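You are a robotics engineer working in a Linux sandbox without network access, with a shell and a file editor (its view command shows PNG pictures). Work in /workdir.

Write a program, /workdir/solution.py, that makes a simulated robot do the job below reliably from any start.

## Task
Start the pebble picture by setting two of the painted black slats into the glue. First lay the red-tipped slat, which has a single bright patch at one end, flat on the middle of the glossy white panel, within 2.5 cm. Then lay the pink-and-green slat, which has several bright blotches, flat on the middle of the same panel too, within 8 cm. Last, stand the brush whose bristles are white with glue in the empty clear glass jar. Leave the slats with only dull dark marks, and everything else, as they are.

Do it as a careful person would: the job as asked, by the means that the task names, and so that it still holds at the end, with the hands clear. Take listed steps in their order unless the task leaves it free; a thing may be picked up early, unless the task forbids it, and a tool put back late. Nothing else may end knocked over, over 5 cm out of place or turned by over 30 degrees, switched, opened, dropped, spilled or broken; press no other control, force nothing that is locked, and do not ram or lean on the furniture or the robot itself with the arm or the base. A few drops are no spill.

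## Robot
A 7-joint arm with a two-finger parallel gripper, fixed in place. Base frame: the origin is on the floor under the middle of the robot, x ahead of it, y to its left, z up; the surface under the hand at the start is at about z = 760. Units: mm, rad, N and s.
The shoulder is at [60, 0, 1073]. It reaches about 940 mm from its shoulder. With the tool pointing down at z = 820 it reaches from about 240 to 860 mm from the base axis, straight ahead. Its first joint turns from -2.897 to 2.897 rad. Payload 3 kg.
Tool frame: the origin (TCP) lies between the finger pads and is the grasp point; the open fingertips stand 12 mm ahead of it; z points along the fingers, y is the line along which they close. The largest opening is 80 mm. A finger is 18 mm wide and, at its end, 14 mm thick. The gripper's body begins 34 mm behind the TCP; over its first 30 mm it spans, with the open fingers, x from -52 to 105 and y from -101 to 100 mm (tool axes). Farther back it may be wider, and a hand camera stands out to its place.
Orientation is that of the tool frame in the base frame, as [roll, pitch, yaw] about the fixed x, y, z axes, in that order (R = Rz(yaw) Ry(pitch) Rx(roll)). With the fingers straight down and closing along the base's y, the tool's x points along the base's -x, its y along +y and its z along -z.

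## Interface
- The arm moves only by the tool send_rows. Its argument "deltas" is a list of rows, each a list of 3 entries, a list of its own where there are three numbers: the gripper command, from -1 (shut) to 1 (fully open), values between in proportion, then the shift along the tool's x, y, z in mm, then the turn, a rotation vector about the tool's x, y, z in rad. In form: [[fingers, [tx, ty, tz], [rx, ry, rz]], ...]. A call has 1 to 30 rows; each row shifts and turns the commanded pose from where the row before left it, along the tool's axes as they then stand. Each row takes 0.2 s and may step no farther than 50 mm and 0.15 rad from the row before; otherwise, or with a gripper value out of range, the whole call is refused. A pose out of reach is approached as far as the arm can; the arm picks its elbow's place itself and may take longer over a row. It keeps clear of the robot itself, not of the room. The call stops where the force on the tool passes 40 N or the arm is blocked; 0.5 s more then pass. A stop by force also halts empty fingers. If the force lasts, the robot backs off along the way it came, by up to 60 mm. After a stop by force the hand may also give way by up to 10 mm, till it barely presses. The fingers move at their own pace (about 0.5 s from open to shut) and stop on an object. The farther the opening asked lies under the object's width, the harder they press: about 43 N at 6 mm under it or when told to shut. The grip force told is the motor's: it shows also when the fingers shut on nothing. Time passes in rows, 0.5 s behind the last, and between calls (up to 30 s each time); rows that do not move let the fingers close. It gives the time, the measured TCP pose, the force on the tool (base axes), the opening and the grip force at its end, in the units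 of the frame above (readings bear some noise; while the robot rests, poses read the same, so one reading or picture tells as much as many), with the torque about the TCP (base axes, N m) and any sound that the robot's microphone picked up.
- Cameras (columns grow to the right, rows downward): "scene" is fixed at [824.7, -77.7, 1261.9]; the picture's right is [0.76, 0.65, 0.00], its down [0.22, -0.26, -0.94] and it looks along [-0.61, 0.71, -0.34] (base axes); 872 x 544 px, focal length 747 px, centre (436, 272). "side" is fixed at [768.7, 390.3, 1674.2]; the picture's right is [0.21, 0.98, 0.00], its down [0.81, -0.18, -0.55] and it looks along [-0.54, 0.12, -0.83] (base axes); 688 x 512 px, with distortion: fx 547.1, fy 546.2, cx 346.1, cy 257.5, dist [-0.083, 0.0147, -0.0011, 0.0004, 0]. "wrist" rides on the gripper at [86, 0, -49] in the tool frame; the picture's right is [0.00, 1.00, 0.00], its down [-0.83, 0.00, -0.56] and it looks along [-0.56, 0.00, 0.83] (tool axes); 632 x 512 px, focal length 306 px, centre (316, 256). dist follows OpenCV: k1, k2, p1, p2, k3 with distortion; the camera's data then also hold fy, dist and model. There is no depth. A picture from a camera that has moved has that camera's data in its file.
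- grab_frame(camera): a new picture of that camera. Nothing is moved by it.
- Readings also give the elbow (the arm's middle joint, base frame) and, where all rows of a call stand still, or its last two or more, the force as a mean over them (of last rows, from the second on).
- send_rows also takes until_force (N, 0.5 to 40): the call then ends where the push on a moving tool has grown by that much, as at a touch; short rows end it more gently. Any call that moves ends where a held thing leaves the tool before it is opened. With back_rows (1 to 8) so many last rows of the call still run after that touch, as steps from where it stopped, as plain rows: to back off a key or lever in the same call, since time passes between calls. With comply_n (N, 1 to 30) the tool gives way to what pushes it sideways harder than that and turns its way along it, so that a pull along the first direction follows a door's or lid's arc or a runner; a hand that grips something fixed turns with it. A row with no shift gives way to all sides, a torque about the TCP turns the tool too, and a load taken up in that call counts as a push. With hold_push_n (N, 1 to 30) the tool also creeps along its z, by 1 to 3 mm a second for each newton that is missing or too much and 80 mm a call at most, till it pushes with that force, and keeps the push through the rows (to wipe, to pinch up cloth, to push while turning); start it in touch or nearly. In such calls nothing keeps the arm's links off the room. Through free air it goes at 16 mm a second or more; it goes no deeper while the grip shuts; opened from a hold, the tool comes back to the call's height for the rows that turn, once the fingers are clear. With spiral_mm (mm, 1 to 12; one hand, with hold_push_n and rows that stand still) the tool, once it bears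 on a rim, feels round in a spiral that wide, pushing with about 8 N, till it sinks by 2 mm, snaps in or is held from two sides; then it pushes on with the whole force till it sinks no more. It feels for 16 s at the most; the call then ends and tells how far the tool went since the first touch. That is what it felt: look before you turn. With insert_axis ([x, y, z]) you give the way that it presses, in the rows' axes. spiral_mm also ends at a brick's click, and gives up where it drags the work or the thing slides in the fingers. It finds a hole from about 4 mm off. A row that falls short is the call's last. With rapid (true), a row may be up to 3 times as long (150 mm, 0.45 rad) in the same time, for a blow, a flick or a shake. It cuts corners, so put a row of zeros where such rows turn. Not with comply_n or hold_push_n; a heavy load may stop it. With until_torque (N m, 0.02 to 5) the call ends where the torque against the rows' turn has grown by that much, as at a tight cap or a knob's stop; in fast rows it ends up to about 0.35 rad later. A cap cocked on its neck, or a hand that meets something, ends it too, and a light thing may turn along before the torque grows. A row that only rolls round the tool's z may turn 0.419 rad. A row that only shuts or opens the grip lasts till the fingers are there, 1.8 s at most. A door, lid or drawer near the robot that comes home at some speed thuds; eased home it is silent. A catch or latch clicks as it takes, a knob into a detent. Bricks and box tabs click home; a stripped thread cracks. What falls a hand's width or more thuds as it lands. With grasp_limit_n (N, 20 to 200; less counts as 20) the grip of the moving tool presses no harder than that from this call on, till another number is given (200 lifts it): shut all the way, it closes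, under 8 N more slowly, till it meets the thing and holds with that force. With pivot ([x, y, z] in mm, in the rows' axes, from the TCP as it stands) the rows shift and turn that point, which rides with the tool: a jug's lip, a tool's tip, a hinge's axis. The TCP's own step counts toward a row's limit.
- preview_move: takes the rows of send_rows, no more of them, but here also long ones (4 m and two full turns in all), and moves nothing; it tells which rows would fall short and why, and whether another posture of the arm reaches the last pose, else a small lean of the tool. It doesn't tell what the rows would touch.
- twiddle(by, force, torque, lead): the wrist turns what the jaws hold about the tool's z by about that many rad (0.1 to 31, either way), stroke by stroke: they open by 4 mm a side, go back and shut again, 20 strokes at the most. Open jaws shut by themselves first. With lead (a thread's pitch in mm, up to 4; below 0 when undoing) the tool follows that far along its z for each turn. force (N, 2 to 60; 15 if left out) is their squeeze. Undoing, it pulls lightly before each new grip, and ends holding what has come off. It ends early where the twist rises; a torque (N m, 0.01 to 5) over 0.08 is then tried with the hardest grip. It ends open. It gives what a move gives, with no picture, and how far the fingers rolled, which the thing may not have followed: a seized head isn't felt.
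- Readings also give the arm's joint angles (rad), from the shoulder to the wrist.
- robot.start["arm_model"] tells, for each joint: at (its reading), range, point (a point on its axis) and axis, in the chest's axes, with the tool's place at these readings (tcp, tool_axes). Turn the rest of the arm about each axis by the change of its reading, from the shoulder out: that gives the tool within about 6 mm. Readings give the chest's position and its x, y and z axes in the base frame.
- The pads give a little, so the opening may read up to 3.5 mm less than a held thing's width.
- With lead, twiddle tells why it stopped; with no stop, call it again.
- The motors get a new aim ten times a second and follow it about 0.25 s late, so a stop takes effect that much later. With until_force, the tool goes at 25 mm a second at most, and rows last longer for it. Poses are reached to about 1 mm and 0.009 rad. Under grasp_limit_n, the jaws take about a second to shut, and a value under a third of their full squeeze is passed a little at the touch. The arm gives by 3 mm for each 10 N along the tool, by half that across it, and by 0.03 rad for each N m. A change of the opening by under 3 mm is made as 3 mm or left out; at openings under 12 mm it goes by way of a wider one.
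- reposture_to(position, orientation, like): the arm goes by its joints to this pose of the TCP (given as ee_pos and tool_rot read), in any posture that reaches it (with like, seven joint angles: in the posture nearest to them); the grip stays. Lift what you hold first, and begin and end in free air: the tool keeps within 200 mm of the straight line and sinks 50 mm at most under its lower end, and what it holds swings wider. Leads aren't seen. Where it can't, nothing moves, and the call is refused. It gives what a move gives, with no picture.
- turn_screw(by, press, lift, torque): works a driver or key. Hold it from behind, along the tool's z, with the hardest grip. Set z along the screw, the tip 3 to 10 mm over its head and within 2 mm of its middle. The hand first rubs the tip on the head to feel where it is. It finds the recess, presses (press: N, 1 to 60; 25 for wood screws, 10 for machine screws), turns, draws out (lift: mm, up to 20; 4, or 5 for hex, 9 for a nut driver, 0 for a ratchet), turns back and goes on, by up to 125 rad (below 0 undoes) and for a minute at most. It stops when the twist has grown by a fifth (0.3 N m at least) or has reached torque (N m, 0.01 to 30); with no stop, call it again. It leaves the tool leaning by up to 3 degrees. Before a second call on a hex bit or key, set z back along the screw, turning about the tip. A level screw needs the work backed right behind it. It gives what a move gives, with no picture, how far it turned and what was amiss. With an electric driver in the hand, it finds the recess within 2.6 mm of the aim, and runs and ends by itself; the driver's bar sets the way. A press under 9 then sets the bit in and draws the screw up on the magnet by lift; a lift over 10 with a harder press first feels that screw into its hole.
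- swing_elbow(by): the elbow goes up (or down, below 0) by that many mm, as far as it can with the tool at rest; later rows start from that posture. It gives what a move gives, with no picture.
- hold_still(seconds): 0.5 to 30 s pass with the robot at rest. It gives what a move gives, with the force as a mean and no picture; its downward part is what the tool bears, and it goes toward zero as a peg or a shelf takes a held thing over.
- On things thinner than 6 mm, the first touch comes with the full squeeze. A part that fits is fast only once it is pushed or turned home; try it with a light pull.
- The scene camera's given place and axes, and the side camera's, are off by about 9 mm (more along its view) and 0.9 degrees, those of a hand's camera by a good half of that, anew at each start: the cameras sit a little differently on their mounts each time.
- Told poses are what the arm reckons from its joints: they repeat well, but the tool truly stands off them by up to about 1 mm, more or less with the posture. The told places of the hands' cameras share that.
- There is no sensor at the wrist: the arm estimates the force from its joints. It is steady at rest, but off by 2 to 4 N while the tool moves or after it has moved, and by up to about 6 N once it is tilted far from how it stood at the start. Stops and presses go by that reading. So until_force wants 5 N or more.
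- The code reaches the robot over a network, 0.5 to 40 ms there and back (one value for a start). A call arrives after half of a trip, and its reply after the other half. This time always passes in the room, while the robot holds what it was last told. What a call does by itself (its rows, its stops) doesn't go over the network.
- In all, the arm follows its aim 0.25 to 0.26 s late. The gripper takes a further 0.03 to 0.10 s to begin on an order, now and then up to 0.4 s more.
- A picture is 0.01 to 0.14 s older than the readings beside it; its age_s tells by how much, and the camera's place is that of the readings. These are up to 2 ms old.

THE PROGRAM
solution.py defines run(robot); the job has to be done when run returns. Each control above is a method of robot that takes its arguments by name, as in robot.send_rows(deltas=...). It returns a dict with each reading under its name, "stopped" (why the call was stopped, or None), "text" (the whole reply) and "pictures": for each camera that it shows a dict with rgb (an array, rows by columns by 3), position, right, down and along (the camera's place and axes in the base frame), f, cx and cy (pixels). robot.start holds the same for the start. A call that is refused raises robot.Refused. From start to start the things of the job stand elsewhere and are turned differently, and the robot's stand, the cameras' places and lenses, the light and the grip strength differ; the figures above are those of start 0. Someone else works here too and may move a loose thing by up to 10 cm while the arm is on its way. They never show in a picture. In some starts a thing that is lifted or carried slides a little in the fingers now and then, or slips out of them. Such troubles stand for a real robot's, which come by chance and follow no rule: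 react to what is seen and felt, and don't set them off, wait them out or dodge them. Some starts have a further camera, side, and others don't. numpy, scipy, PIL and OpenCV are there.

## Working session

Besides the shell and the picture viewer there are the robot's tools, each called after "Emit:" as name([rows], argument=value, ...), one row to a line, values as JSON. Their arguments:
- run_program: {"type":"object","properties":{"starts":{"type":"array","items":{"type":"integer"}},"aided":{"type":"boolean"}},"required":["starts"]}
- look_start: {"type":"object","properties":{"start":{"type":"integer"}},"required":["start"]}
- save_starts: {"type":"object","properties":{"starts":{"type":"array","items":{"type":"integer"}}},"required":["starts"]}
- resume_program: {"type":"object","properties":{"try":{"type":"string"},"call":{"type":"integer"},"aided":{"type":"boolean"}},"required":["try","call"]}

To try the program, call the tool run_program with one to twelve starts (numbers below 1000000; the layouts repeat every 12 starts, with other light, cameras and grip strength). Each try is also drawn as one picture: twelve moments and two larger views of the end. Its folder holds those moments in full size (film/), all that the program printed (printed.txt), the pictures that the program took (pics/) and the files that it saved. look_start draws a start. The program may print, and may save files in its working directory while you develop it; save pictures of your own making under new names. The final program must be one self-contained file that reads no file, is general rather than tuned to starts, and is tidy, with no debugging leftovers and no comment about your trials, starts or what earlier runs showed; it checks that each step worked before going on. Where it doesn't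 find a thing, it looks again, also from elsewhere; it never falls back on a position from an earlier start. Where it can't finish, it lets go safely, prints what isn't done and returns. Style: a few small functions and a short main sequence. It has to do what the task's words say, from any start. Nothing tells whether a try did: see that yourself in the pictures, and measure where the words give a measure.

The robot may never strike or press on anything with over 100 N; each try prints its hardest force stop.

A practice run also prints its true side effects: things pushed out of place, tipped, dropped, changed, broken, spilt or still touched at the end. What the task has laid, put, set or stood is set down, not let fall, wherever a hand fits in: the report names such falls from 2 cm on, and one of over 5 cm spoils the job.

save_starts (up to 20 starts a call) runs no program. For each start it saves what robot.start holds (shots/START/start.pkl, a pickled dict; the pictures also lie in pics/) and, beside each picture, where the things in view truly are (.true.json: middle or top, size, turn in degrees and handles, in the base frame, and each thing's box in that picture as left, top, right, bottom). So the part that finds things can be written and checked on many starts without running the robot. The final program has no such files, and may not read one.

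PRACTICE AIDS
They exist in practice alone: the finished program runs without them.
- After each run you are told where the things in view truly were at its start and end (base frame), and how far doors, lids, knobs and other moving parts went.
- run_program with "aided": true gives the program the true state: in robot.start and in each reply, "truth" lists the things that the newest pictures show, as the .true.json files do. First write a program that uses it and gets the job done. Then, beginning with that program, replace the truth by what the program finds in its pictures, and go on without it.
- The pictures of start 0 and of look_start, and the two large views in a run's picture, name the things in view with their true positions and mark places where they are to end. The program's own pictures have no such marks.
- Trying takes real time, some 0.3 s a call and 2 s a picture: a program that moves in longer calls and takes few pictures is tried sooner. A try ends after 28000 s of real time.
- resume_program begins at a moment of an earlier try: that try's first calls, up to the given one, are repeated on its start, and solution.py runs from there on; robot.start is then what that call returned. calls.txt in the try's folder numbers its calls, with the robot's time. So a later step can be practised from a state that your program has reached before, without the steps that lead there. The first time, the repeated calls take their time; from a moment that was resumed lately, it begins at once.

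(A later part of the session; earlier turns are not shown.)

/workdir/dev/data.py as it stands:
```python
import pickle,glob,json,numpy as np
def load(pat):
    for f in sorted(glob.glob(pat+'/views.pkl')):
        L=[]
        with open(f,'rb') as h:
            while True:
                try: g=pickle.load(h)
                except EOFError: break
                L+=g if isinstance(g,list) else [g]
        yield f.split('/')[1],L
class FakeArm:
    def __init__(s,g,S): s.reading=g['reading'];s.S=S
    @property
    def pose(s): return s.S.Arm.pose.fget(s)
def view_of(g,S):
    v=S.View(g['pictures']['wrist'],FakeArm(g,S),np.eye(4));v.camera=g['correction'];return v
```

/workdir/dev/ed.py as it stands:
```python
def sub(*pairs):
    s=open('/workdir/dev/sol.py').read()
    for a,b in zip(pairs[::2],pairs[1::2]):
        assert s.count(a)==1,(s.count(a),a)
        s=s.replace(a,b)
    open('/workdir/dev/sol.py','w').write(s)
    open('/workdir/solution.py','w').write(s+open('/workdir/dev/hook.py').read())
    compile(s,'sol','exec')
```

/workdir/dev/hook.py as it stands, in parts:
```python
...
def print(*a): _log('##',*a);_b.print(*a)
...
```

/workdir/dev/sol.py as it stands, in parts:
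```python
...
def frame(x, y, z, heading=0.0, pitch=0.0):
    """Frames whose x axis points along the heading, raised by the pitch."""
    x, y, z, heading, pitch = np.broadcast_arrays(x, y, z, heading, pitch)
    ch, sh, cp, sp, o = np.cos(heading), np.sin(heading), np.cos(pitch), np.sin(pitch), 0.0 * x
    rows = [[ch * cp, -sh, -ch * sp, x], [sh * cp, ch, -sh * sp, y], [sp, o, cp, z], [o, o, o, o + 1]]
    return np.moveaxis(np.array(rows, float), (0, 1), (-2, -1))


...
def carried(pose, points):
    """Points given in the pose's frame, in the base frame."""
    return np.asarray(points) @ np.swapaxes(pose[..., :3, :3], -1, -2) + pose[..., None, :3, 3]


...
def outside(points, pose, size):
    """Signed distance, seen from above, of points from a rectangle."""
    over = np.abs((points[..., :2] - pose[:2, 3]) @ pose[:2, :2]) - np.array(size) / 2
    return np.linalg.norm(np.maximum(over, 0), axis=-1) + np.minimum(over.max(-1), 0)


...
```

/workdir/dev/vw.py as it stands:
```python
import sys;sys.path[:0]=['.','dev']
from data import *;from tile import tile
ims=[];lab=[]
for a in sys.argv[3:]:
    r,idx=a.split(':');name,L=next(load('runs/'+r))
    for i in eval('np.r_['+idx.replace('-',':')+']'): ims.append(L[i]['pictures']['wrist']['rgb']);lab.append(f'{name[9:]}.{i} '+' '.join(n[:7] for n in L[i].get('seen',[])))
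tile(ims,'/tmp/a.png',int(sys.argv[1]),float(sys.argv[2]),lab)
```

Emit:
run_program(starts=[37,38,39,40,41,42,43,44,45,46,47], aided=true)

```text
start 37: the program ran to its end; ended at 165 s after 107 calls; force stops 0; side effects: none; picture: runs/009_start37/film.png
truly, at the start (base frame, mm): red-tipped slat middle [157.0, 753.0, 772.0], turned -2.0 degrees; glued panel top [296.0, 707.0, 768.0], turned 2.0 degrees; pink-and-green slat middle [88.0, 732.0, 772.0], turned 0.0 degrees; glue brush middle [436.0, 791.0, 764.0], turned -106.0 degrees; rinsing jar middle [628.0, 340.0, 807.0], turned 68.0 degrees; red-blotched slat middle [-70.0, 450.0, 764.0], turned 0.0 degrees; paint brush middle [-199.0, 535.0, 764.0], turned 178.0 degrees; blue-dabbed slat middle [0.0, 450.0, 764.0], turned 0.0 degrees; bare panel middle [-150.0, 665.0, 764.0], turned 2.0 degrees; red-streaked slat middle [70.0, 450.0, 764.0], turned 0.0 degrees; unpainted slat middle [-300.0, 630.0, 764.0], turned 1.0 degrees
truly, at the end (base frame, mm): red-tipped slat middle [294.0, 708.0, 772.0], turned 1.0 degrees; glued panel top [296.0, 707.0, 768.0], turned 2.0 degrees; pink-and-green slat middle [339.0, 708.0, 772.0], turned 1.0 degrees; glue brush middle [604.0, 347.0, 846.0], turned -10.0 degrees; rinsing jar middle [628.0, 340.0, 807.0], turned 68.0 degrees; veined round pebble middle [590.0, 541.0, 767.0], turned 156.0 degrees; small veined round pebble middle [614.0, 540.0, 766.0], turned 23.0 degrees; round pebble middle [606.0, 550.0, 769.0], turned 61.0 degrees; small chipped pebble middle [645.0, 540.0, 766.0], turned -26.0 degrees; speckled round pebble middle [623.0, 550.0, 767.0], turned -52.0 degrees; small long pebble middle [578.0, 550.0, 766.0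], turned -76.0 degrees; small veined round pebble middle [637.0, 549.0, 767.0], turned 10.0 degrees; chipped pebble middle [590.0, 556.0, 768.0], turned -159.0 degrees; speckled round pebble middle [655.0, 550.0, 767.0], turned -123.0 degrees; round pebble middle [674.0, 545.0, 770.0], turned -145.0 degrees; speckled long pebble middle [629.0, 562.0, 766.0], turned 124.0 degrees
truly, parts that move: blower dial turns from 0 (shut) to 100 (open) degrees: -0 at the start, -0 to -0 on the way, -0 at the end
Both slats lie in the glue and the brush stands in the jar.

start 38: the program ran to its end; ended at 120 s after 80 calls; force stops 0; side effects: none; picture: runs/009_start38/film.png
truly, at the start (base frame, mm): red-tipped slat middle [161.0, 754.0, 772.0], turned -2.0 degrees; glued panel top [303.0, 686.0, 768.0], turned -174.0 degrees; pink-and-green slat middle [117.0, 728.0, 772.0], turned 178.0 degrees; glue brush middle [492.0, 630.0, 764.0], turned 56.0 degrees; rinsing jar middle [270.0, 446.0, 807.0], turned 0.0 degrees; red-streaked slat middle [70.0, 450.0, 764.0], turned 0.0 degrees; blue-dabbed slat middle [0.0, 450.0, 764.0], turned 0.0 degrees; red-blotched slat middle [-70.0, 450.0, 764.0], turned 0.0 degrees
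truly, at the end (base frame, mm): red-tipped slat middle [304.0, 689.0, 772.0], turned 4.0 degrees; glued panel top [303.0, 687.0, 768.0], turned -174.0 degrees; pink-and-green slat middle [349.0, 690.0, 772.0], turned -176.0 degrees; glue brush middle [263.0, 431.0, 837.0], turned 64.0 degrees; rinsing jar middle [270.0, 446.0, 807.0], turned 0.0 degrees; red-streaked slat middle [70.0, 450.0, 764.0], turned 0.0 degrees; blue-dabbed slat middle [0.0, 450.0, 764.0], turned 0.0 degrees; glued panel middle [306.0, 688.0, 764.0], turned -174.0 degrees; paper sheet middle [300.0, 700.0, 760.0], its own corners [[195.0, 552.0, 760.0], [405.0, 551.0, 761.0], [405.0, 848.0, 761.0], [195.0, 848.0, 760.0]], 100% lying open; painted board middle [114.0, 706.0, 764.0], turned -1.0 degrees; red-blotched slat middle [-70.0, 450.0, 764.0], turned 0.0 degrees
Both slats lie in the glue and the brush stands in the jar.

start 39: the program ran to its end; ended at 126 s after 80 calls; force stops 0; side effects: none; picture: runs/009_start39/film.png
truly, at the start (base frame, mm): red-tipped slat middle [144.0, 760.0, 772.0], turned -2.0 degrees; glued panel top [334.0, 798.0, 768.0], turned -99.0 degrees; pink-and-green slat middle [64.0, 737.0, 772.0], turned 36.0 degrees; glue brush middle [240.0, 521.0, 764.0], turned -152.0 degrees; rinsing jar middle [410.0, 377.0, 807.0], turned -78.0 degrees; red-streaked slat middle [70.0, 450.0, 764.0], turned 0.0 degrees; blue-dabbed slat middle [0.0, 450.0, 764.0], turned 0.0 degrees; red-blotched slat middle [-70.0, 450.0, 764.0], turned 0.0 degrees
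truly, at the end (base frame, mm): red-tipped slat middle [326.0, 802.0, 772.0], turned -21.0 degrees; glued panel top [334.0, 799.0, 768.0], turned -99.0 degrees; pink-and-green slat middle [365.0, 776.0, 772.0], turned -21.0 degrees; glue brush middle [422.0, 367.0, 836.0], turned 142.0 degrees; rinsing jar middle [410.0, 377.0, 807.0], turned -78.0 degrees; veined round pebble middle [590.0, 541.0, 767.0], turned 156.0 degrees; small long pebble middle [578.0, 550.0, 766.0], turned -76.0 degrees; chipped pebble middle [590.0, 556.0, 768.0], turned -159.0 degrees; round pebble middle [606.0, 550.0, 769.0], turned 61.0 degrees; small veined round pebble middle [614.0, 540.0, 766.0], turned 23.0 degrees; small veined angular pebble middle [580.0, 565.0, 767.0], turned 112.0 degrees; speckled round pebble middle [623.0, 550.0, 767.0], turned -52.0 degrees; large angular pebble middle [591.0, 579.0, 771.0], turned -46.0 degrees; small chipped pebble middle [645.0, 540.0, 766.0], turned -26.0 degrees; veined angular pebble middle [614.0, 569.0, 767.0], turned 130.0 degrees; small veined round pebble middle [637.0, 549.0, 767.0], turned 10.0 degrees
truly, parts that move: blower dial turns from 0 (shut) to 100 (open) degrees: -0 at the start, -0 to -0 on the way, -0 at the end
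Both slats lie in the glue and the brush stands in the jar.

start 40: the program ran to its end; ended at 152 s after 99 calls; force stops 0; side effects: none; picture: runs/009_start40/film.png
truly, at the start (base frame, mm): red-tipped slat middle [114.0, 718.0, 772.0], turned -2.0 degrees; glued panel top [246.0, 707.0, 768.0], turned 2.0 degrees; pink-and-green slat middle [27.0, 727.0, 772.0], turned 5.0 degrees; glue brush middle [436.0, 778.0, 764.0], turned -167.0 degrees; rinsing jar middle [324.0, 477.0, 807.0], turned 7.0 degrees; red-streaked slat middle [20.0, 450.0, 764.0], turned 0.0 degrees; blue-dabbed slat middle [-50.0, 450.0, 764.0], turned 0.0 degrees; red-blotched slat middle [-120.0, 450.0, 764.0], turned 0.0 degrees
truly, at the end (base frame, mm): red-tipped slat middle [243.0, 708.0, 772.0], turned 3.0 degrees; glued panel top [246.0, 707.0, 768.0], turned 2.0 degrees; pink-and-green slat middle [289.0, 710.0, 772.0], turned 3.0 degrees; glue brush middle [319.0, 462.0, 837.0], turned 65.0 degrees; rinsing jar middle [324.0, 477.0, 807.0], turned 7.0 degrees; paper sheet middle [250.0, 700.0, 760.0], its own corners [[145.0, 552.0, 760.0], [355.0, 552.0, 761.0], [355.0, 849.0, 761.0], [145.0, 849.0, 760.0]], 100% lying open; glued panel middle [243.0, 707.0, 764.0], turned 2.0 degrees; small long pebble middle [528.0, 550.0, 766.0], turned -76.0 degrees; red-streaked slat middle [20.0, 450.0, 764.0], turned 0.0 degrees; small veined angular pebble middle [530.0, 565.0, 767.0], turned 112.0 degrees; veined round pebble middle [540.0, 541.0, 767.0], turned 156.0 degrees; chipped pebble middle [540.0, 556.0, 768.0], turned -159.0 degrees; large angular pebble middle [541.0, 579.0, 771.0], turned -46.0 degrees; long pebble middle [530.0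, 602.0, 767.0], turned 104.0 degrees; long pebble middle [529.0, 618.0, 766.0], turned -66.0 degrees; round pebble middle [556.0, 550.0, 769.0], turned 61.0 degrees
truly, parts that move: blower dial turns from 0 (shut) to 100 (open) degrees: -0 at the start, -0 to -0 on the way, -0 at the end
Both slats lie in the glue and the brush stands in the jar.

start 41: the program ran to its end; ended at 124 s after 81 calls; force stops 0; side effects: none; picture: runs/009_start41/film.png
truly, at the start (base frame, mm): red-tipped slat middle [225.0, 700.0, 772.0], turned -2.0 degrees; glued panel top [400.0, 789.0, 768.0], turned -63.0 degrees; pink-and-green slat middle [137.0, 716.0, 772.0], turned -71.0 degrees; glue brush middle [486.0, 563.0, 764.0], turned 64.0 degrees; rinsing jar middle [472.0, 367.0, 807.0], turned 179.0 degrees; red-streaked slat middle [120.0, 450.0, 764.0], turned 0.0 degrees; blue-dabbed slat middle [50.0, 450.0, 764.0], turned 0.0 degrees; painted board middle [164.0, 705.0, 764.0], turned -1.0 degrees; red-blotched slat middle [-20.0, 450.0, 764.0], turned 0.0 degrees; paper sheet middle [350.0, 700.0, 760.0], its own corners [[245.0, 552.0, 760.0], [455.0, 552.0, 761.0], [455.0, 848.0, 760.0], [245.0, 848.0, 760.0]], 100% lying open
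truly, at the end (base frame, mm): red-tipped slat middle [400.0, 793.0, 772.0], turned -23.0 degrees; glued panel top [401.0, 790.0, 768.0], turned -63.0 degrees; pink-and-green slat middle [350.0, 793.0, 772.0], turned -23.0 degrees; glue brush middle [457.0, 356.0, 838.0], turned 38.0 degrees; rinsing jar middle [472.0, 367.0, 807.0], turned 179.0 degrees; veined round pebble middle [640.0, 541.0, 767.0], turned 156.0 degrees; small veined angular pebble middle [630.0, 565.0, 767.0], turned 112.0 degrees; chipped pebble middle [640.0, 556.0, 768.0], turned -159.0 degrees; round pebble middle [656.0, 550.0, 769.0], turned 61.0 degrees; large angular pebble middle [641.0, 579.0, 771.0], turned -46.0 degrees; small veined round pebble middle [664.0, 540.0, 766.0], turned 23.0 degrees; long pebble middle [630.0, 602.0, 767.0], turned 104.0 degrees; speckled round pebble middle [673.0, 550.0, 767.0], turned -52.0 degrees; veined angular pebble middle [664.0, 569.0, 767.0], turned 130.0 degrees; angular pebble middle [650.0, 597.0, 768.0], turned -158.0 degrees; long pebble middle [629.0, 618.0, 766.0], turned -66.0 degrees
truly, parts that move: blower dial turns from 0 (shut) to 100 (open) degrees: -0 at the start, -0 to -0 on the way, -0 at the end
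Both slats lie in the glue and the brush stands in the jar.

start 42: the program ran to its end; ended at 164 s after 115 calls; force stops 0; side effects: none; picture: runs/009_start42/film.png
truly, at the start (base frame, mm): red-tipped slat middle [109.0, 702.0, 772.0], turned -2.0 degrees; glued panel top [246.0, 707.0, 768.0], turned 2.0 degrees; pink-and-green slat middle [30.0, 704.0, 772.0], turned 59.0 degrees; glue brush middle [368.0, 519.0, 764.0], turned -30.0 degrees; rinsing jar middle [468.0, 352.0, 807.0], turned 106.0 degrees; paper sheet middle [250.0, 700.0, 760.0], its own corners [[145.0, 552.0, 760.0], [355.0, 552.0, 761.0], [355.0, 848.0, 761.0], [145.0, 849.0, 760.0]], 100% lying open; glued panel middle [243.0, 707.0, 764.0], turned 2.0 degrees; small long pebble middle [528.0, 550.0, 766.0], turned -76.0 degrees; small veined angular pebble middle [530.0, 565.0, 767.0], turned 112.0 degrees; veined round pebble middle [540.0, 541.0, 767.0], turned 156.0 degrees; chipped pebble middle [540.0, 556.0, 768.0], turned -159.0 degrees; large angular pebble middle [541.0, 579.0, 771.0], turned -46.0 degrees; long pebble middle [530.0, 602.0, 767.0], turned 104.0 degrees; round pebble middle [556.0, 550.0, 769.0], turned 61.0 degrees; red-streaked slat middle [20.0, 450.0, 764.0], turned 0.0 degrees; long pebble middle [529.0, 618.0, 766.0], turned -66.0 degrees
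truly, at the end (base frame, mm): red-tipped slat middle [246.0, 705.0, 772.0], turned 1.0 degrees; glued panel top [245.0, 708.0, 768.0], turned 2.0 degrees; pink-and-green slat middle [291.0, 703.0, 772.0], turned 1.0 degrees; glue brush middle [456.0, 367.0, 839.0], turned -51.0 degrees; rinsing jar middle [468.0, 352.0, 807.0], turned 106.0 degrees; veined round pebble middle [540.0, 541.0, 767.0], turned 156.0 degrees; small long pebble middle [528.0, 550.0, 766.0], turned -76.0 degrees; chipped pebble middle [540.0, 556.0, 768.0], turned -159.0 degrees; round pebble middle [556.0, 550.0, 769.0], turned 61.0 degrees; small veined angular pebble middle [530.0, 565.0, 767.0], turned 112.0 degrees; small veined round pebble middle [564.0, 540.0, 766.0], turned 23.0 degrees; speckled round pebble middle [573.0, 550.0, 767.0], turned -52.0 degrees; large angular pebble middle [541.0, 579.0, 771.0], turned -46.0 degrees; veined angular pebble middle [564.0, 569.0, 767.0], turned 130.0 degrees; small veined round pebble middle [587.0, 549.0, 767.0], turned 10.0 degrees; small chipped pebble middle [595.0, 540.0, 766.0], turned -26.0 degrees
Setback with the red-tipped slat: it slipped out of the fingers.
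Setback with the glue brush: it slipped out of the fingers.
Both slats lie in the glue and the brush stands in the jar.

start 43: the program ran to its end; ended at 205 s after 142 calls; force stops 0; side effects: none; picture: runs/009_start43/film.png
truly, at the start (base frame, mm): red-tipped slat middle [138.0, 738.0, 772.0], turned -2.0 degrees; glued panel top [296.0, 707.0, 768.0], turned 2.0 degrees; pink-and-green slat middle [88.0, 732.0, 772.0], turned 0.0 degrees; glue brush middle [464.0, 621.0, 764.0], turned 146.0 degrees; rinsing jar middle [457.0, 417.0, 807.0], turned 32.0 degrees
truly, at the end (base frame, mm): red-tipped slat middle [302.0, 708.0, 772.0], turned 1.0 degrees; glued panel top [301.0, 708.0, 768.0], turned 2.0 degrees; pink-and-green slat middle [256.0, 708.0, 772.0], turned 1.0 degrees; glue brush middle [474.0, 404.0, 841.0], turned 142.0 degrees; rinsing jar middle [457.0, 417.0, 807.0], turned 32.0 degrees; veined round pebble middle [590.0, 541.0, 767.0], turned 156.0 degrees; small long pebble middle [578.0, 550.0, 766.0], turned -76.0 degrees; chipped pebble middle [590.0, 556.0, 768.0], turned -159.0 degrees; round pebble middle [606.0, 550.0, 769.0], turned 61.0 degrees; small veined round pebble middle [614.0, 540.0, 766.0], turned 23.0 degrees; small veined angular pebble middle [580.0, 565.0, 767.0], turned 112.0 degrees; speckled round pebble middle [623.0, 550.0, 767.0], turned -52.0 degrees; large angular pebble middle [591.0, 579.0, 771.0], turned -46.0 degrees; small chipped pebble middle [645.0, 540.0, 766.0], turned -26.0 degrees; small veined round pebble middle [637.0, 549.0, 767.0], turned 10.0 degrees; veined angular pebble middle [614.0, 569.0, 767.0], turned 130.0 degrees
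Setback with the red-tipped slat: it slipped out of the fingers.
Setback with the pink-and-green slat: it slipped out of the fingers.
Setback with the pink-and-green slat: it slipped out of the fingers.
Both slats lie in the glue and the brush stands in the jar.

start 44: the program ran to its end; ended at 147 s after 99 calls; force stops 0; side effects: none; picture: runs/009_start44/film.png
truly, at the start (base frame, mm): red-tipped slat middle [682.0, 379.0, 772.0], turned -92.0 degrees; glued panel top [721.0, 237.0, 768.0], turned 92.0 degrees; pink-and-green slat middle [698.0, 450.0, 772.0], turned 132.0 degrees; glue brush middle [662.0, 109.0, 764.0], turned -5.0 degrees; rinsing jar middle [343.0, 358.0, 807.0], turned 86.0 degrees; small long pebble middle [500.0, -28.0, 766.0], turned -166.0 degrees; veined round pebble middle [491.0, -40.0, 767.0], turned 66.0 degrees; small veined angular pebble middle [515.0, -30.0, 767.0], turned 22.0 degrees; chipped pebble middle [506.0, -40.0, 768.0], turned 111.0 degrees; large angular pebble middle [529.0, -41.0, 771.0], turned -136.0 degrees; round pebble middle [500.0, -56.0, 769.0], turned -29.0 degrees; small veined round pebble middle [490.0, -64.0, 766.0], turned -67.0 degrees; long pebble middle [552.0, -30.0, 767.0], turned 14.0 degrees; veined angular pebble middle [519.0, -64.0, 767.0], turned 40.0 degrees; speckled round pebble middle [500.0, -73.0, 767.0], turned -142.0 degrees; angular pebble middle [547.0, -50.0, 768.0], turned 112.0 degrees
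truly, at the end (base frame, mm): red-tipped slat middle [720.0, 233.0, 772.0], turned -88.0 degrees; glued panel top [723.0, 237.0, 768.0], turned 92.0 degrees; pink-and-green slat middle [716.0, 279.0, 772.0], turned 92.0 degrees; glue brush middle [330.0, 346.0, 838.0], turned 43.0 degrees; rinsing jar middle [343.0, 358.0, 807.0], turned 86.0 degrees; red-streaked slat middle [400.0, 480.0, 764.0], turned -90.0 degrees; blue-dabbed slat middle [400.0, 550.0, 764.0], turned -90.0 degrees; red-blotched slat middle [400.0, 620.0, 764.0], turned -90.0 degrees
truly, parts that move: blower dial turns from 0 (shut) to 100 (open) degrees: -0 at the start, -0 to -0 on the way, -0 at the end; blower fan turns from 0 (shut) to 360 (open) degrees: -0 at the start, -0 to -0 on the way, -0 at the end
Setback with the pink-and-green slat: it slipped out of the fingers.
Both slats lie in the glue and the brush stands in the jar.

start 45: the program ran to its end; ended at 144 s after 95 calls; force stops 0; side effects: none; picture: runs/009_start45/film.png
truly, at the start (base frame, mm): red-tipped slat middle [751.0, -151.0, 772.0], turned -92.0 degrees; glued panel top [792.0, -341.0, 768.0], turned -67.0 degrees; pink-and-green slat middle [723.0, -51.0, 772.0], turned -80.0 degrees; glue brush middle [547.0, -297.0, 764.0], turned 104.0 degrees; rinsing jar middle [437.0, -187.0, 807.0], turned -66.0 degrees
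truly, at the end (base frame, mm): red-tipped slat middle [791.0, -340.0, 772.0], turned 22.0 degrees; glued panel top [793.0, -341.0, 768.0], turned -67.0 degrees; pink-and-green slat middle [743.0, -348.0, 772.0], turned -158.0 degrees; glue brush middle [428.0, -165.0, 844.0], turned -70.0 degrees; rinsing jar middle [437.0, -187.0, 807.0], turned -66.0 degrees; red-streaked slat middle [450.0, -70.0, 764.0], turned -90.0 degrees; blue-dabbed slat middle [450.0, 0.0, 764.0], turned -90.0 degrees; red-blotched slat middle [450.0, 70.0, 764.0], turned -90.0 degrees; painted board middle [705.0, -114.0, 764.0], turned -91.0 degrees; paper sheet middle [700.0, -300.0, 760.0], its own corners [[552.0, -195.0, 760.0], [552.0, -405.0, 761.0], [849.0, -405.0, 760.0], [849.0, -195.0, 760.0]], 100% lying open
truly, parts that move: blower dial turns from 0 (shut) to 100 (open) degrees: -0 at the start, -0 to -0 on the way, -0 at the end
Setback with the red-tipped slat: the fingers missed it.
Both slats lie in the glue and the brush stands in the jar.

start 46: the program ran to its end; ended at 133 s after 89 calls; force stops 0; side effects: none; picture: runs/009_start46/film.png
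truly, at the start (base frame, mm): red-tipped slat middle [707.0, 364.0, 772.0], turned -92.0 degrees; glued panel top [734.0, 213.0, 768.0], turned -98.0 degrees; pink-and-green slat middle [654.0, 477.0, 772.0], turned 177.0 degrees; glue brush middle [749.0, 22.0, 764.0], turned -40.0 degrees; rinsing jar middle [437.0, 175.0, 807.0], turned 119.0 degrees; round pebble middle [495.0, -124.0, 770.0], turned 125.0 degrees; speckled round pebble middle [515.0, -94.0, 770.0], turned -163.0 degrees; speckled round pebble middle [500.0, -105.0, 767.0], turned 147.0 degrees; small veined round pebble middle [499.0, -87.0, 767.0], turned -80.0 degrees; small chipped pebble middle [490.0, -95.0, 766.0], turned -116.0 degrees; round pebble middle [515.0, -115.0, 768.0], turned -149.0 degrees; speckled round pebble middle [500.0, -73.0, 767.0], turned -142.0 degrees; round pebble middle [500.0, -56.0, 769.0], turned -29.0 degrees; small veined round pebble middle [490.0, -64.0, 766.0], turned -67.0 degrees; speckled long pebble middle [512.0, -79.0, 766.0], turned 34.0 degrees; speckled round pebble middle [497.0, -146.0, 768.0], turned -159.0 degrees
truly, at the end (base frame, mm): red-tipped slat middle [734.0, 218.0, 772.0], turned -98.0 degrees; glued panel top [735.0, 215.0, 768.0], turned -98.0 degrees; pink-and-green slat middle [724.0, 171.0, 772.0], turned 82.0 degrees; glue brush middle [422.0, 181.0, 836.0], turned -22.0 degrees; rinsing jar middle [437.0, 175.0, 807.0], turned 119.0 degrees; paper sheet middle [650.0, 250.0, 760.0], its own corners [[502.0, 355.0, 760.0], [501.0, 145.0, 761.0], [798.0, 145.0, 760.0], [798.0, 355.0, 760.0]], 100% lying open; red-streaked slat middle [400.0, 480.0, 764.0], turned -90.0 degrees; small veined angular pebble middle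 [515.0, -30.0, 767.0], turned 22.0 degrees; veined round pebble middle [491.0, -40.0, 767.0], turned 66.0 degrees; chipped pebble middle [506.0, -40.0, 768.0], turned 111.0 degrees; large angular pebble middle [529.0, -41.0, 771.0], turned -136.0 degrees; long pebble middle [552.0, -30.0, 767.0], turned 14.0 degrees; round pebble middle [500.0, -56.0, 769.0], turned -29.0 degrees; long pebble middle [568.0, -29.0, 766.0], turned -156.0 degrees; angular pebble middle [547.0, -50.0, 768.0], turned 112.0 degrees; speckled chipped pebble middle [563.0, -43.0, 768.0], turned 171.0 degrees
truly, parts that move: blower dial turns from 0 (shut) to 100 (open) degrees: -0 at the start, -0 to -0 on the way, -0 at the end; blower fan turns from 0 (shut) to 360 (open) degrees: -0 at the start, -0 to -0 on the way, -0 at the end
Both slats lie in the glue and the brush stands in the jar.

start 47: the program ran to its end; ended at 111 s after 76 calls; force stops 0; side effects: none; picture: runs/009_start47/film.png
truly, at the start (base frame, mm): red-tipped slat middle [195.0, 803.0, 772.0], turned -2.0 degrees; glued panel top [402.0, 834.0, 768.0], turned 10.0 degrees; pink-and-green slat middle [138.0, 782.0, 772.0], turned 0.0 degrees; glue brush middle [441.0, 609.0, 764.0], turned 13.0 degrees; rinsing jar middle [485.0, 454.0, 807.0], turned -90.0 degrees; red-streaked slat middle [120.0, 500.0, 764.0], turned 0.0 degrees; blue-dabbed slat middle [50.0, 500.0, 764.0], turned 0.0 degrees; red-blotched slat middle [-20.0, 500.0, 764.0], turned 0.0 degrees
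truly, at the end (base frame, mm): red-tipped slat middle [403.0, 836.0, 772.0], turned -30.0 degrees; glued panel top [402.0, 836.0, 768.0], turned 10.0 degrees; pink-and-green slat middle [434.0, 799.0, 772.0], turned -30.0 degrees; glue brush middle [466.0, 454.0, 839.0], turned 0.0 degrees; rinsing jar middle [485.0, 454.0, 807.0], turned -90.0 degrees; small long pebble middle [628.0, 600.0, 766.0], turned -76.0 degrees; veined round pebble middle [640.0, 591.0, 767.0], turned 156.0 degrees; small veined angular pebble middle [630.0, 615.0, 767.0], turned 112.0 degrees; chipped pebble middle [640.0, 606.0, 768.0], turned -159.0 degrees; round pebble middle [656.0, 600.0, 769.0], turned 61.0 degrees; large angular pebble middle [641.0, 629.0, 771.0], turned -46.0 degrees; small veined round pebble middle [664.0, 590.0, 766.0], turned 23.0 degrees; long pebble middle [630.0, 652.0, 767.0], turned 104.0 degrees; veined angular pebble middle [664.0, 619.0, 767.0], turned 130.0 degrees; speckled round pebble middle [673.0, 600.0, 767.0], turned -52.0 degrees; long pebble middle [629.0, 668.0, 766.0], turned -66.0 degrees
Both slats lie in the glue and the brush stands in the jar.
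```

```bash
cd /workdir
for s in 42 43 44 45; do echo "== $s"; grep -B4 -A1 -E "^## Setback" runs/009_start$s/trace.txt | cut -c1-135 | sed -E 's/ q \[[^]]*\]//'; done; grep -hE "REFUSED|SHORT" runs/009*/trace.txt | cut -c1-200 | head; grep -h cpu runs/009*/trace.txt | tr '\n' ' '; grep -H PLAN runs/009*/trace.txt | sed -E 's/runs.009_start//;s/.trace.txt:PLAN//;s/\.0//g' | cut -c1-140
```

```text
== 42
21 send 1 31.4 [107.6, 712.4, 811.7] w 21.5 F [1, 2, 2]   
   TRUTH red-t [105.0, 705.0, 772.0] -10.0 0
22 send 4 32.1 [118.5, 713.8, 812.4] w 0.0 F [2, 2, 1] stopped in row 1: the held thing left th
23 send 3 33.4 [118.7, 713.9, 812.5] w 20.0 F [2, 2, 1]   
## Setback with the red-tipped slat: it slipped out of the fingers.
24 send 3 34.5 [118.7, 713.5, 889.3] w 20.0 F [0, 1, 0]   
--
79 send 3 113.7 [321.2, 546.6, 777.2] w 14.4 F [0, 3, 3]   
   TRUTH glue  [361.0, 525.0, 764.0] -31.0 0
80 send 4 114.8 [321.2, 546.5, 885.9] w 0.0 F [2, 2, 3] stopped in row 4: the held thing left 
81 send 3 116.2 [321.2, 546.6, 885.9] w 20.0 F [2, 1, 0]   
## Setback with the glue brush: it slipped out of the fingers.
82 send 1 116.8 [321.2, 546.5, 890.2] w 20.0 F [1, 3, 1]   
== 43
29 send 3 46.4 [292.3, 656.8, 781.4] w 20.9 F [-1, -2, 0]   
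   TRUTH red-t [307.0, 655.0, 772.0] 5.0 0
30 send 1 47.4 [292.7, 657.0, 812.2] w 0.0 F [-1, 0, 0] stopped in row 1: the held thing left t
31 send 3 48.7 [292.7, 657.0, 812.2] w 19.9 F [-1, 0, 0]   
## Setback with the red-tipped slat: it slipped out of the fingers.
32 send 3 49.8 [292.3, 656.7, 889.5] w 19.9 F [-1, -1, 0]   
--
66 send 1 97.2 [87.0, 732.1, 811.7] w 20.3 F [-1, -1, 0]   
   TRUTH pink- [104.0, 731.0, 772.0] 1.0 0
67 send 5 98.2 [163.0, 725.4, 811.6] w 0.0 F [-2, -3, 1] stopped in row 3: the held thing left 
68 send 3 99.5 [163.0, 725.8, 811.6] w 19.9 F [-1, 0, 0]   
## Setback with the pink-and-green slat: it slipped out of the fingers.
69 send 3 100.6 [163.2, 725.6, 890.4] w 19.9 F [0, -1, 0]   
--
   TRUTH glued [300.0, 708.0, 768.0] 2.0 None
   TRUTH pink- [255.0, 708.0, 772.0] 0.0 0
86 send 1 124.3 [249.8, 708.5, 796.1] w 0.0 F [0, 0, 1] stopped in row 1: the held thing left t
87 send 3 125.6 [249.8, 708.5, 796.1] w 19.9 F [-1, -1, 1]   
## Setback with the pink-and-green slat: it slipped out of the fingers.
88 send 3 126.7 [249.8, 708.6, 889.4] w 19.9 F [-1, -1, 1]   
== 44
39 send 1 57.2 [692.6, 445.1, 811.6] w 20.1 F [-1, 1, 0]   
   TRUTH pink- [713.0, 355.0, 772.0] 110.0 0
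40 send 7 58.8 [707.3, 310.5, 812.3] w 0.0 F [0, 1, 0] stopped in row 6: the held thing left the
41 send 3 60.1 [707.5, 310.4, 812.5] w 20.1 F [0, 2, 0]   
## Setback with the pink-and-green slat: it slipped out of the fingers.
42 send 3 61.2 [707.2, 309.8, 888.8] w 20.1 F [-1, 1, 0]   
== 45
15 send 9 21.6 [773.3, -152.0, 802.8] w 38.2 F [2, -1, 0]   
16 send 14 24.4 [773.4, -152.6, 782.1] w 38.2 F [1, 0, 1] stopped in row 11: the force on the 
17 send 1 25.1 [772.7, -152.2, 784.6] w 38.2 F [0, 0, 0]   
18 send 3 26.5 [772.7, -152.3, 784.5] w 0.0 F [0, 0, 1]   
## Setback with the red-tipped slat: the fingers missed it.
19 send 3 27.8 [772.7, -152.2, 784.5] w 12.0 F [0, 0, 0]   
cpu 17.2 cpu 13.3 cpu 11.4 cpu 15.6 cpu 12.5 cpu 14.5 cpu 17.3 cpu 12.7 cpu 14.1 cpu 13.5 cpu 9.7 37 red-tip cost 0.4 hand [83, 760, 782, 185, 0] off 0 skew -0 open 38 end [72, 745, 782, 199, 0]
37 pink-an cost 4.6 hand [88, 732, 782, 182, 0] off 0 skew -0 open 38 end [69, 761, 782, 202, 0]
37 glue br cost 10.1 hand [64, 855, 777, 370, 30] off 20 skew 0 open 33 end [53, 657, 777, 147, 30]
37 glue br cost 0.5 hand [58, 589, 777, 322, 30] off -62 skew 0 open 33 end [33, 642, 906, 318, -38]
38 red-tip cost 3 hand [82, 761, 782, 186, 0] off 0 skew -0 open 30 end [71, 730, 782, 203, 0]
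38 pink-an cost 4.7 hand [86, 731, 782, 182, 0] off 0 skew -0 open 38 end [67, 748, 782, 207, 0]
38 glue br cost 1.3 hand [56, 711, 776, 360, 22] off -54 skew 0 open 33 end [65, 469, 898, 355, -46]
39 red-tip cost 2.4 hand [84, 746, 784, 364, 20] off -20 skew 0 open 38 end [72, 822, 784, 358, 20]
39 pink-an cost 6.6 hand [89, 722, 784, 218, -15] off -20 skew 0 open 38 end [69, 815, 784, 180, -15]
39 glue br cost 0.8 hand [67, 591, 777, 141, 30] off -54 skew 0 open 33 end [44, 516, 898, 96, -38]
40 red-tip cost 0.4 hand [86, 720, 782, 182, 0] off 0 skew -0 open 38 end [76, 732, 782, 197, 0]
40 pink-an cost 4.5 hand [93, 728, 782, 182, 0] off 0 skew -0 open 38 end [72, 746, 782, 201, 0]
40 glue br cost 17.8 hand [65, 851, 777, 328, 30] off 20 skew -20 open 41 end [44, 570, 777, 180, 30]
40 glue br cost 3.1 hand [44, 483, 777, 358, 30] off -62 skew 0 open 33 end [61, 518, 906, 359, -38]
41 red-tip cost 4.6 hand [77, 712, 785, 371, 30] off -10 skew 0 open 38 end [67, 850, 785, 360, 30]
41 pink-an cost 7.8 hand [85, 711, 784, 295, 20] off -20 skew 0 open 38 end [70, 823, 784, 357, 20]
41 glue br cost 3.8 hand [52, 660, 776, 372, 22] off -46 skew 0 open 33 end [42, 532, 891, 358, -46]
42 red-tip cost 0.5 hand [86, 715, 782, 182, 0] off 10 skew -0 open 38 end [76, 742, 782, 196, 0]
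42 red-tip cost 0.6 hand [86, 716, 782, 173, 0] off 10 skew -0 open 38 end [75, 739, 782, 196, 0]
42 pink-an cost 4.8 hand [93, 705, 782, 236, 0] off 0 skew -0 open 38 end [72, 741, 782, 199, 0]
42 glue br cost 0.5 hand [64, 604, 777, 266, 30] off -54 skew 0 open 33 end [43, 539, 898, 267, -38]
42 glue br cost 0.5 hand [65, 608, 777, 264, 30] off -54 skew 0 open 33 end [43, 539, 898, 267, -38]
43 red-tip cost 0.4 hand [84, 744, 782, 184, 0] off 0 skew -0 open 37 end [72, 747, 782, 199, 0]
43 red-tip cost 0.3 hand [70, 697, 782, 202, 0] off 0 skew -0 open 38 end [72, 747, 782, 199, 0]
43 red-tip cost 0.3 hand [69, 702, 782, 206, 0] off 0 skew -0 open 38 end [72, 747, 782, 199, 0]
43 pink-an cost 4.5 hand [88, 733, 782, 182, 0] off 0 skew -0 open 38 end [75, 733, 782, 195, 0]
43 pink-an cost 4.5 hand [87, 733, 782, 183, 0] off 0 skew -0 open 38 end [75, 733, 782, 195, 0]
43 pink-an cost 6.2 hand [75, 736, 782, 196, 0] off 0 skew -0 open 31 end [75, 735, 782, 196, 0]
43 glue br cost 3.8 hand [53, 743, 777, 93, 30] off -54 skew 0 open 33 end [44, 581, 898, 96, -38]
44 red-tip cost 0.7 hand [31, 735, 782, 147, 0] off 10 skew 0 open 34 end [19, 710, 782, 163, 0]
44 pink-an cost 4.6 hand [35, 771, 782, 187, 0] off -10 skew 0 open 38 end [23, 705, 782, 159, 0]
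44 pink-an cost 4.4 hand [29, 743, 782, 172, 0] off 0 skew 0 open 38 end [23, 713, 782, 159, 0]
44 glue br cost 0.7 hand [12, 561, 777, 343, 30] off -54 skew 0 open 33 end [52, 432, 898, 348, -38]
45 red-tip cost 2 hand [-12, 728, 783, 190, 10] off 20 skew 0 open 38 end [-24, 791, 783, 316, 10]
45 red-tip cost 1.9 hand [-11, 643, 784, 189, 20] off 0 skew 0 open 38 end [-25, 806, 784, 317, 20]
45 pink-an cost 5.2 hand [-4, 665, 782, 194, 0] off 0 skew -0 open 38 end [-27, 768, 782, 139, 0]
45 glue br cost 1.7 hand [-36, 615, 777, 140, 30] off -62 skew 0 open 33 end [-24, 402, 906, 314, -38]
46 red-tip cost 0.3 hand [29, 742, 782, 148, 0] off 0 skew 0 open 38 end [18, 707, 782, 154, 0]
46 pink-an cost 5.1 hand [39, 763, 782, 228, 0] off 0 skew -0 open 38 end [14, 688, 782, 158, 0]
46 glue br cost 0.5 hand [5, 650, 777, 315, 30] off -54 skew 0 open 33 end [27, 399, 898, 313, -38]
47 red-tip cost 6.8 hand [80, 776, 785, 368, 30] off -40 skew 0 open 38 end [68, 860, 785, 352, 30]
47 pink-an cost 8.2 hand [84, 754, 785, 366, 30] off -30 skew 0 open 38 end [65, 848, 785, 355, 30]
47 glue br cost 0.5 hand [61, 676, 777, 312, 30] off -62 skew 0 open 33 end [49, 604, 906, 311, -38]
```

```bash
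cd /workdir; echo == 43; sed -n '/^PLAN red/,/^32 /p' runs/009_start43/trace.txt | head -42 | cut -c1-135 | sed -E 's/ q \[[^]]*\]//'; echo == 45;  sed -n '/^PLAN red/,/^PLAN red/p' runs/009_start45/trace.txt | head -24 | cut -c1-135 | sed -E 's/ q \[[^]]*\]//'
```

```text
== 43
PLAN red-tip cost 0.4 hand [84.0, 744.0, 782.0, 184.0, 0.0] off 0.0 skew -0 open 37 end [72.0, 747.0, 782.0, 199.0, 0.0]
5 repo 0 9.8 [135.2, 740.5, 1000.0] w 80.0 F [-1, 0, 0]   
6 look 2  gluedp(6,-2) pink-an(1,-1) red-tip(1,0) pads 2 [1.2, 0.7, -3.9]
7 send 4 11.5 [134.7, 740.2, 891.0] w 80.0 F [-2, 0, 0]   
8 look 3  pink-an(0,1) red-tip(1,1) pads 2 [1.1, 0.6, -3.9]
   TRUTH red-t [140.0, 684.0, 772.0] -2.0 0
9 send 9 16.0 [136.2, 738.7, 801.4] w 36.3 F [-2, 0, 2]   
10 send 14 18.8 [136.7, 739.3, 780.2] w 36.3 F [-1, -2, 1] stopped in row 11: the force on the 
11 send 1 19.5 [136.5, 739.6, 782.2] w 36.3 F [0, -2, 0]   
   TRUTH red-t [137.0, 684.0, 772.0] -1.0 0
12 send 3 20.8 [136.5, 739.6, 782.2] w 20.5 F [0, -2, 0]   
   TRUTH red-t [136.0, 684.0, 799.0] -1.0 2
13 send 1 21.5 [136.7, 738.7, 811.4] w 20.5 F [0, 1, 1]   
   TRUTH red-t [295.0, 655.0, 800.0] 2.0 2
14 send 5 23.0 [292.6, 710.4, 811.7] w 20.5 F [-2, -1, 0]   
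   TRUTH red-t [295.0, 654.0, 784.0] 2.0 2
15 send 1 23.7 [292.4, 709.5, 795.8] w 20.5 F [-1, -2, 0]   
   TRUTH red-t [295.0, 655.0, 772.0] 2.0 0
16 send 12 26.1 [292.5, 710.2, 782.5] w 20.5 F [-1, -2, 2] stopped in row 9: the force on the t
17 send 3 27.2 [292.4, 709.5, 781.8] w 30.6 F [-1, -3, 1]   
18 send 4 28.5 [291.8, 708.9, 889.9] w 30.6 F [-1, -1, 0]   
19 send 4 29.8 [291.9, 708.8, 1000.0] w 30.6 F [-1, -1, 0]   
20 send 3 31.4 [292.0, 708.8, 1000.5] w 80.0 F [0, -2, 0]   
21 repo 0 33.5 [234.5, 700.8, 1048.6] w 80.0 F [-2, -1, 0]   
22 look 4  gluedp(2,2) red-tip(1,0) pads 2 [1.1, 0.5, -3.9]
PLAN red-tip cost 0.3 hand [70.0, 697.0, 782.0, 202.0, 0.0] off 0.0 skew -0 open 38 end [72.0, 747.0, 782.0, 199.0, 0.0]
23 repo 0 36.0 [294.9, 655.8, 1000.4] w 80.0 F [-2, -1, 0]   
24 look 5  gluedp(2,0) pink-an(0,-1) red-tip(0,0) pads 2 [1.0, 0.5, -4.2]
25 send 4 38.1 [294.8, 656.6, 889.1] w 80.0 F [-2, 0, 1]   
26 look 6  gluedp(4,-0) red-tip(2,2) pads 2 [1.0, 0.4, -4.1]
27 send 9 42.7 [292.8, 658.1, 802.4] w 37.8 F [-2, 0, 2]   
28 send 9 45.0 [292.3, 656.8, 781.4] w 37.8 F [-1, -2, 0]   
29 send 3 46.4 [292.3, 656.8, 781.4] w 20.9 F [-1, -2, 0]   
   TRUTH red-t [307.0, 655.0, 772.0] 5.0 0
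30 send 1 47.4 [292.7, 657.0, 812.2] w 0.0 F [-1, 0, 0] stopped in row 1: the held thing left t
31 send 3 48.7 [292.7, 657.0, 812.2] w 19.9 F [-1, 0, 0]   
## Setback with the red-tipped slat: it slipped out of the fingers.
32 send 3 49.8 [292.3, 656.7, 889.5] w 19.9 F [-1, -1, 0]   
PLAN red-tip cost 0.3 hand [69.0, 702.0, 782.0, 206.0, 0.0] off 0.0 skew -0 open 38 end [72.0, 747.0, 782.0, 199.0, 0.0]
37 repo 0 57.3 [306.5, 656.5, 1000.7] w 80.0 F [-1, 0, -1]   
38 look 8  gluedp(2,0) pink-an(0,-1) red-tip(2,1) pads 2 [0.9, 0.4, -4.2]
39 send 4 59.4 [306.6, 657.4, 889.1] w 80.0 F [-3, -1, 1]   
== 45
PLAN red-tip cost 2.0 hand [-12.0, 728.0, 783.0, 190.0, 10.0] off 20.0 skew 0 open 38 end [-24.0, 791.0, 783.0, 316.0, 10.0]
11 repo 0 15.4 [771.7, -151.9, 1000.2] w 80.0 F [0, 0, 0]   
12 look 5  gluedp(-0,-0) pink-an(1,0) red-tip(1,-1) pads 2 [6.1, -3.9, -15.0]
13 send 4 17.2 [772.0, -151.2, 890.3] w 80.0 F [4, 0, 1]   
14 look 6  pink-an(1,0) red-tip(2,-1) pads 2 [6.2, -4.0, -15.0]
   TRUTH red-t [691.0, -127.0, 772.0] -92.0 0
15 send 9 21.6 [773.3, -152.0, 802.8] w 38.2 F [2, -1, 0]   
16 send 14 24.4 [773.4, -152.6, 782.1] w 38.2 F [1, 0, 1] stopped in row 11: the force on the 
17 send 1 25.1 [772.7, -152.2, 784.6] w 38.2 F [0, 0, 0]   
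18 send 3 26.5 [772.7, -152.3, 784.5] w 0.0 F [0, 0, 1]   
## Setback with the red-tipped slat: the fingers missed it.
19 send 3 27.8 [772.7, -152.2, 784.5] w 12.0 F [0, 0, 0]   
20 send 4 29.1 [772.7, -151.2, 889.0] w 12.0 F [0, 0, -1]   
21 send 4 30.4 [772.8, -151.7, 1001.5] w 12.0 F [2, 0, 1]   
22 send 3 31.9 [772.8, -151.7, 1001.0] w 80.0 F [3, 0, 1]   
23 repo 0 34.3 [736.3, -253.2, 1048.4] w 80.0 F [2, 0, 0]   
24 look 7  gluebr(2,-0) gluedp(-2,1) red-tip(-0,0) pads 2 [6.2, -4.0, -15.0]
PLAN red-tip cost 1.9 hand [-11.0, 643.0, 784.0, 189.0, 20.0] off 0.0 skew 0 open 38 end [-25.0, 806.0, 784.0, 317.0, 20.0]
```

```bash
cd /workdir; cat > dev/gap.py <<'E'
import sys,json,glob;sys.path[:0]=['dev']
from sol import *
for s in range(12):
    T={}
    for f in glob.glob(f'shots/{s}/pics/*.true.json')+glob.glob(f'shots/{s}/*.true.json'):
        j=json.load(open(f));j=j if isinstance(j,list) else j.get('things',j)
        for t in j:
            if t['name']!='glued panel' or 'top' in t: T[t['name']]=t
    b,p=T['painted board'],T['glued panel']
    if s==0: print(b,p)
    B=frame(*b['centre'],np.radians(b['yaw']));P=frame(*p['top'],np.radians(p['yaw']+90))
    c=carried(P,[(x,y,0) for x in(-95,95) for y in(-74,74)])
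    print(s,b['size'],np.sort(outside(c,B,b['size'][:2]))[:2].round(), 'rel yaw',(p['yaw']-b['yaw']+90)%180-90)
E
python dev/gap.py; grep -H "TRUTH gla\|TRUTH glued" runs/009*/trace.txt runs/008*/trace.txt | cut -c1-100
```

```text
{'name': 'painted board', 'centre': [164.0, 705.0, 764.0], 'size': [170.0, 200.0, 8.0], 'yaw': -1.0, 'tilt': 0, 'foot_top_z': [760.0, 768.0], 'box': [355, 317, 524, 394]} {'name': 'glued panel', 'top': [346.0, 707.0, 768.0], 'size': [144.0, 186.0], 'yaw': 2.0}
0 [170.0, 200.0, 8.0] [18. 28.] rel yaw 3.0
runs/009_start43/trace.txt:   TRUTH glued [300.0, 708.0, 768.0] 2.0 NoneTraceback (most recent call last):
  File "/workdir/dev/gap.py", line 9, in <module>
    b,p=T['painted board'],T['glued panel']
        ~^^^^^^^^^^^^^^^^^
KeyError: 'painted board'
```

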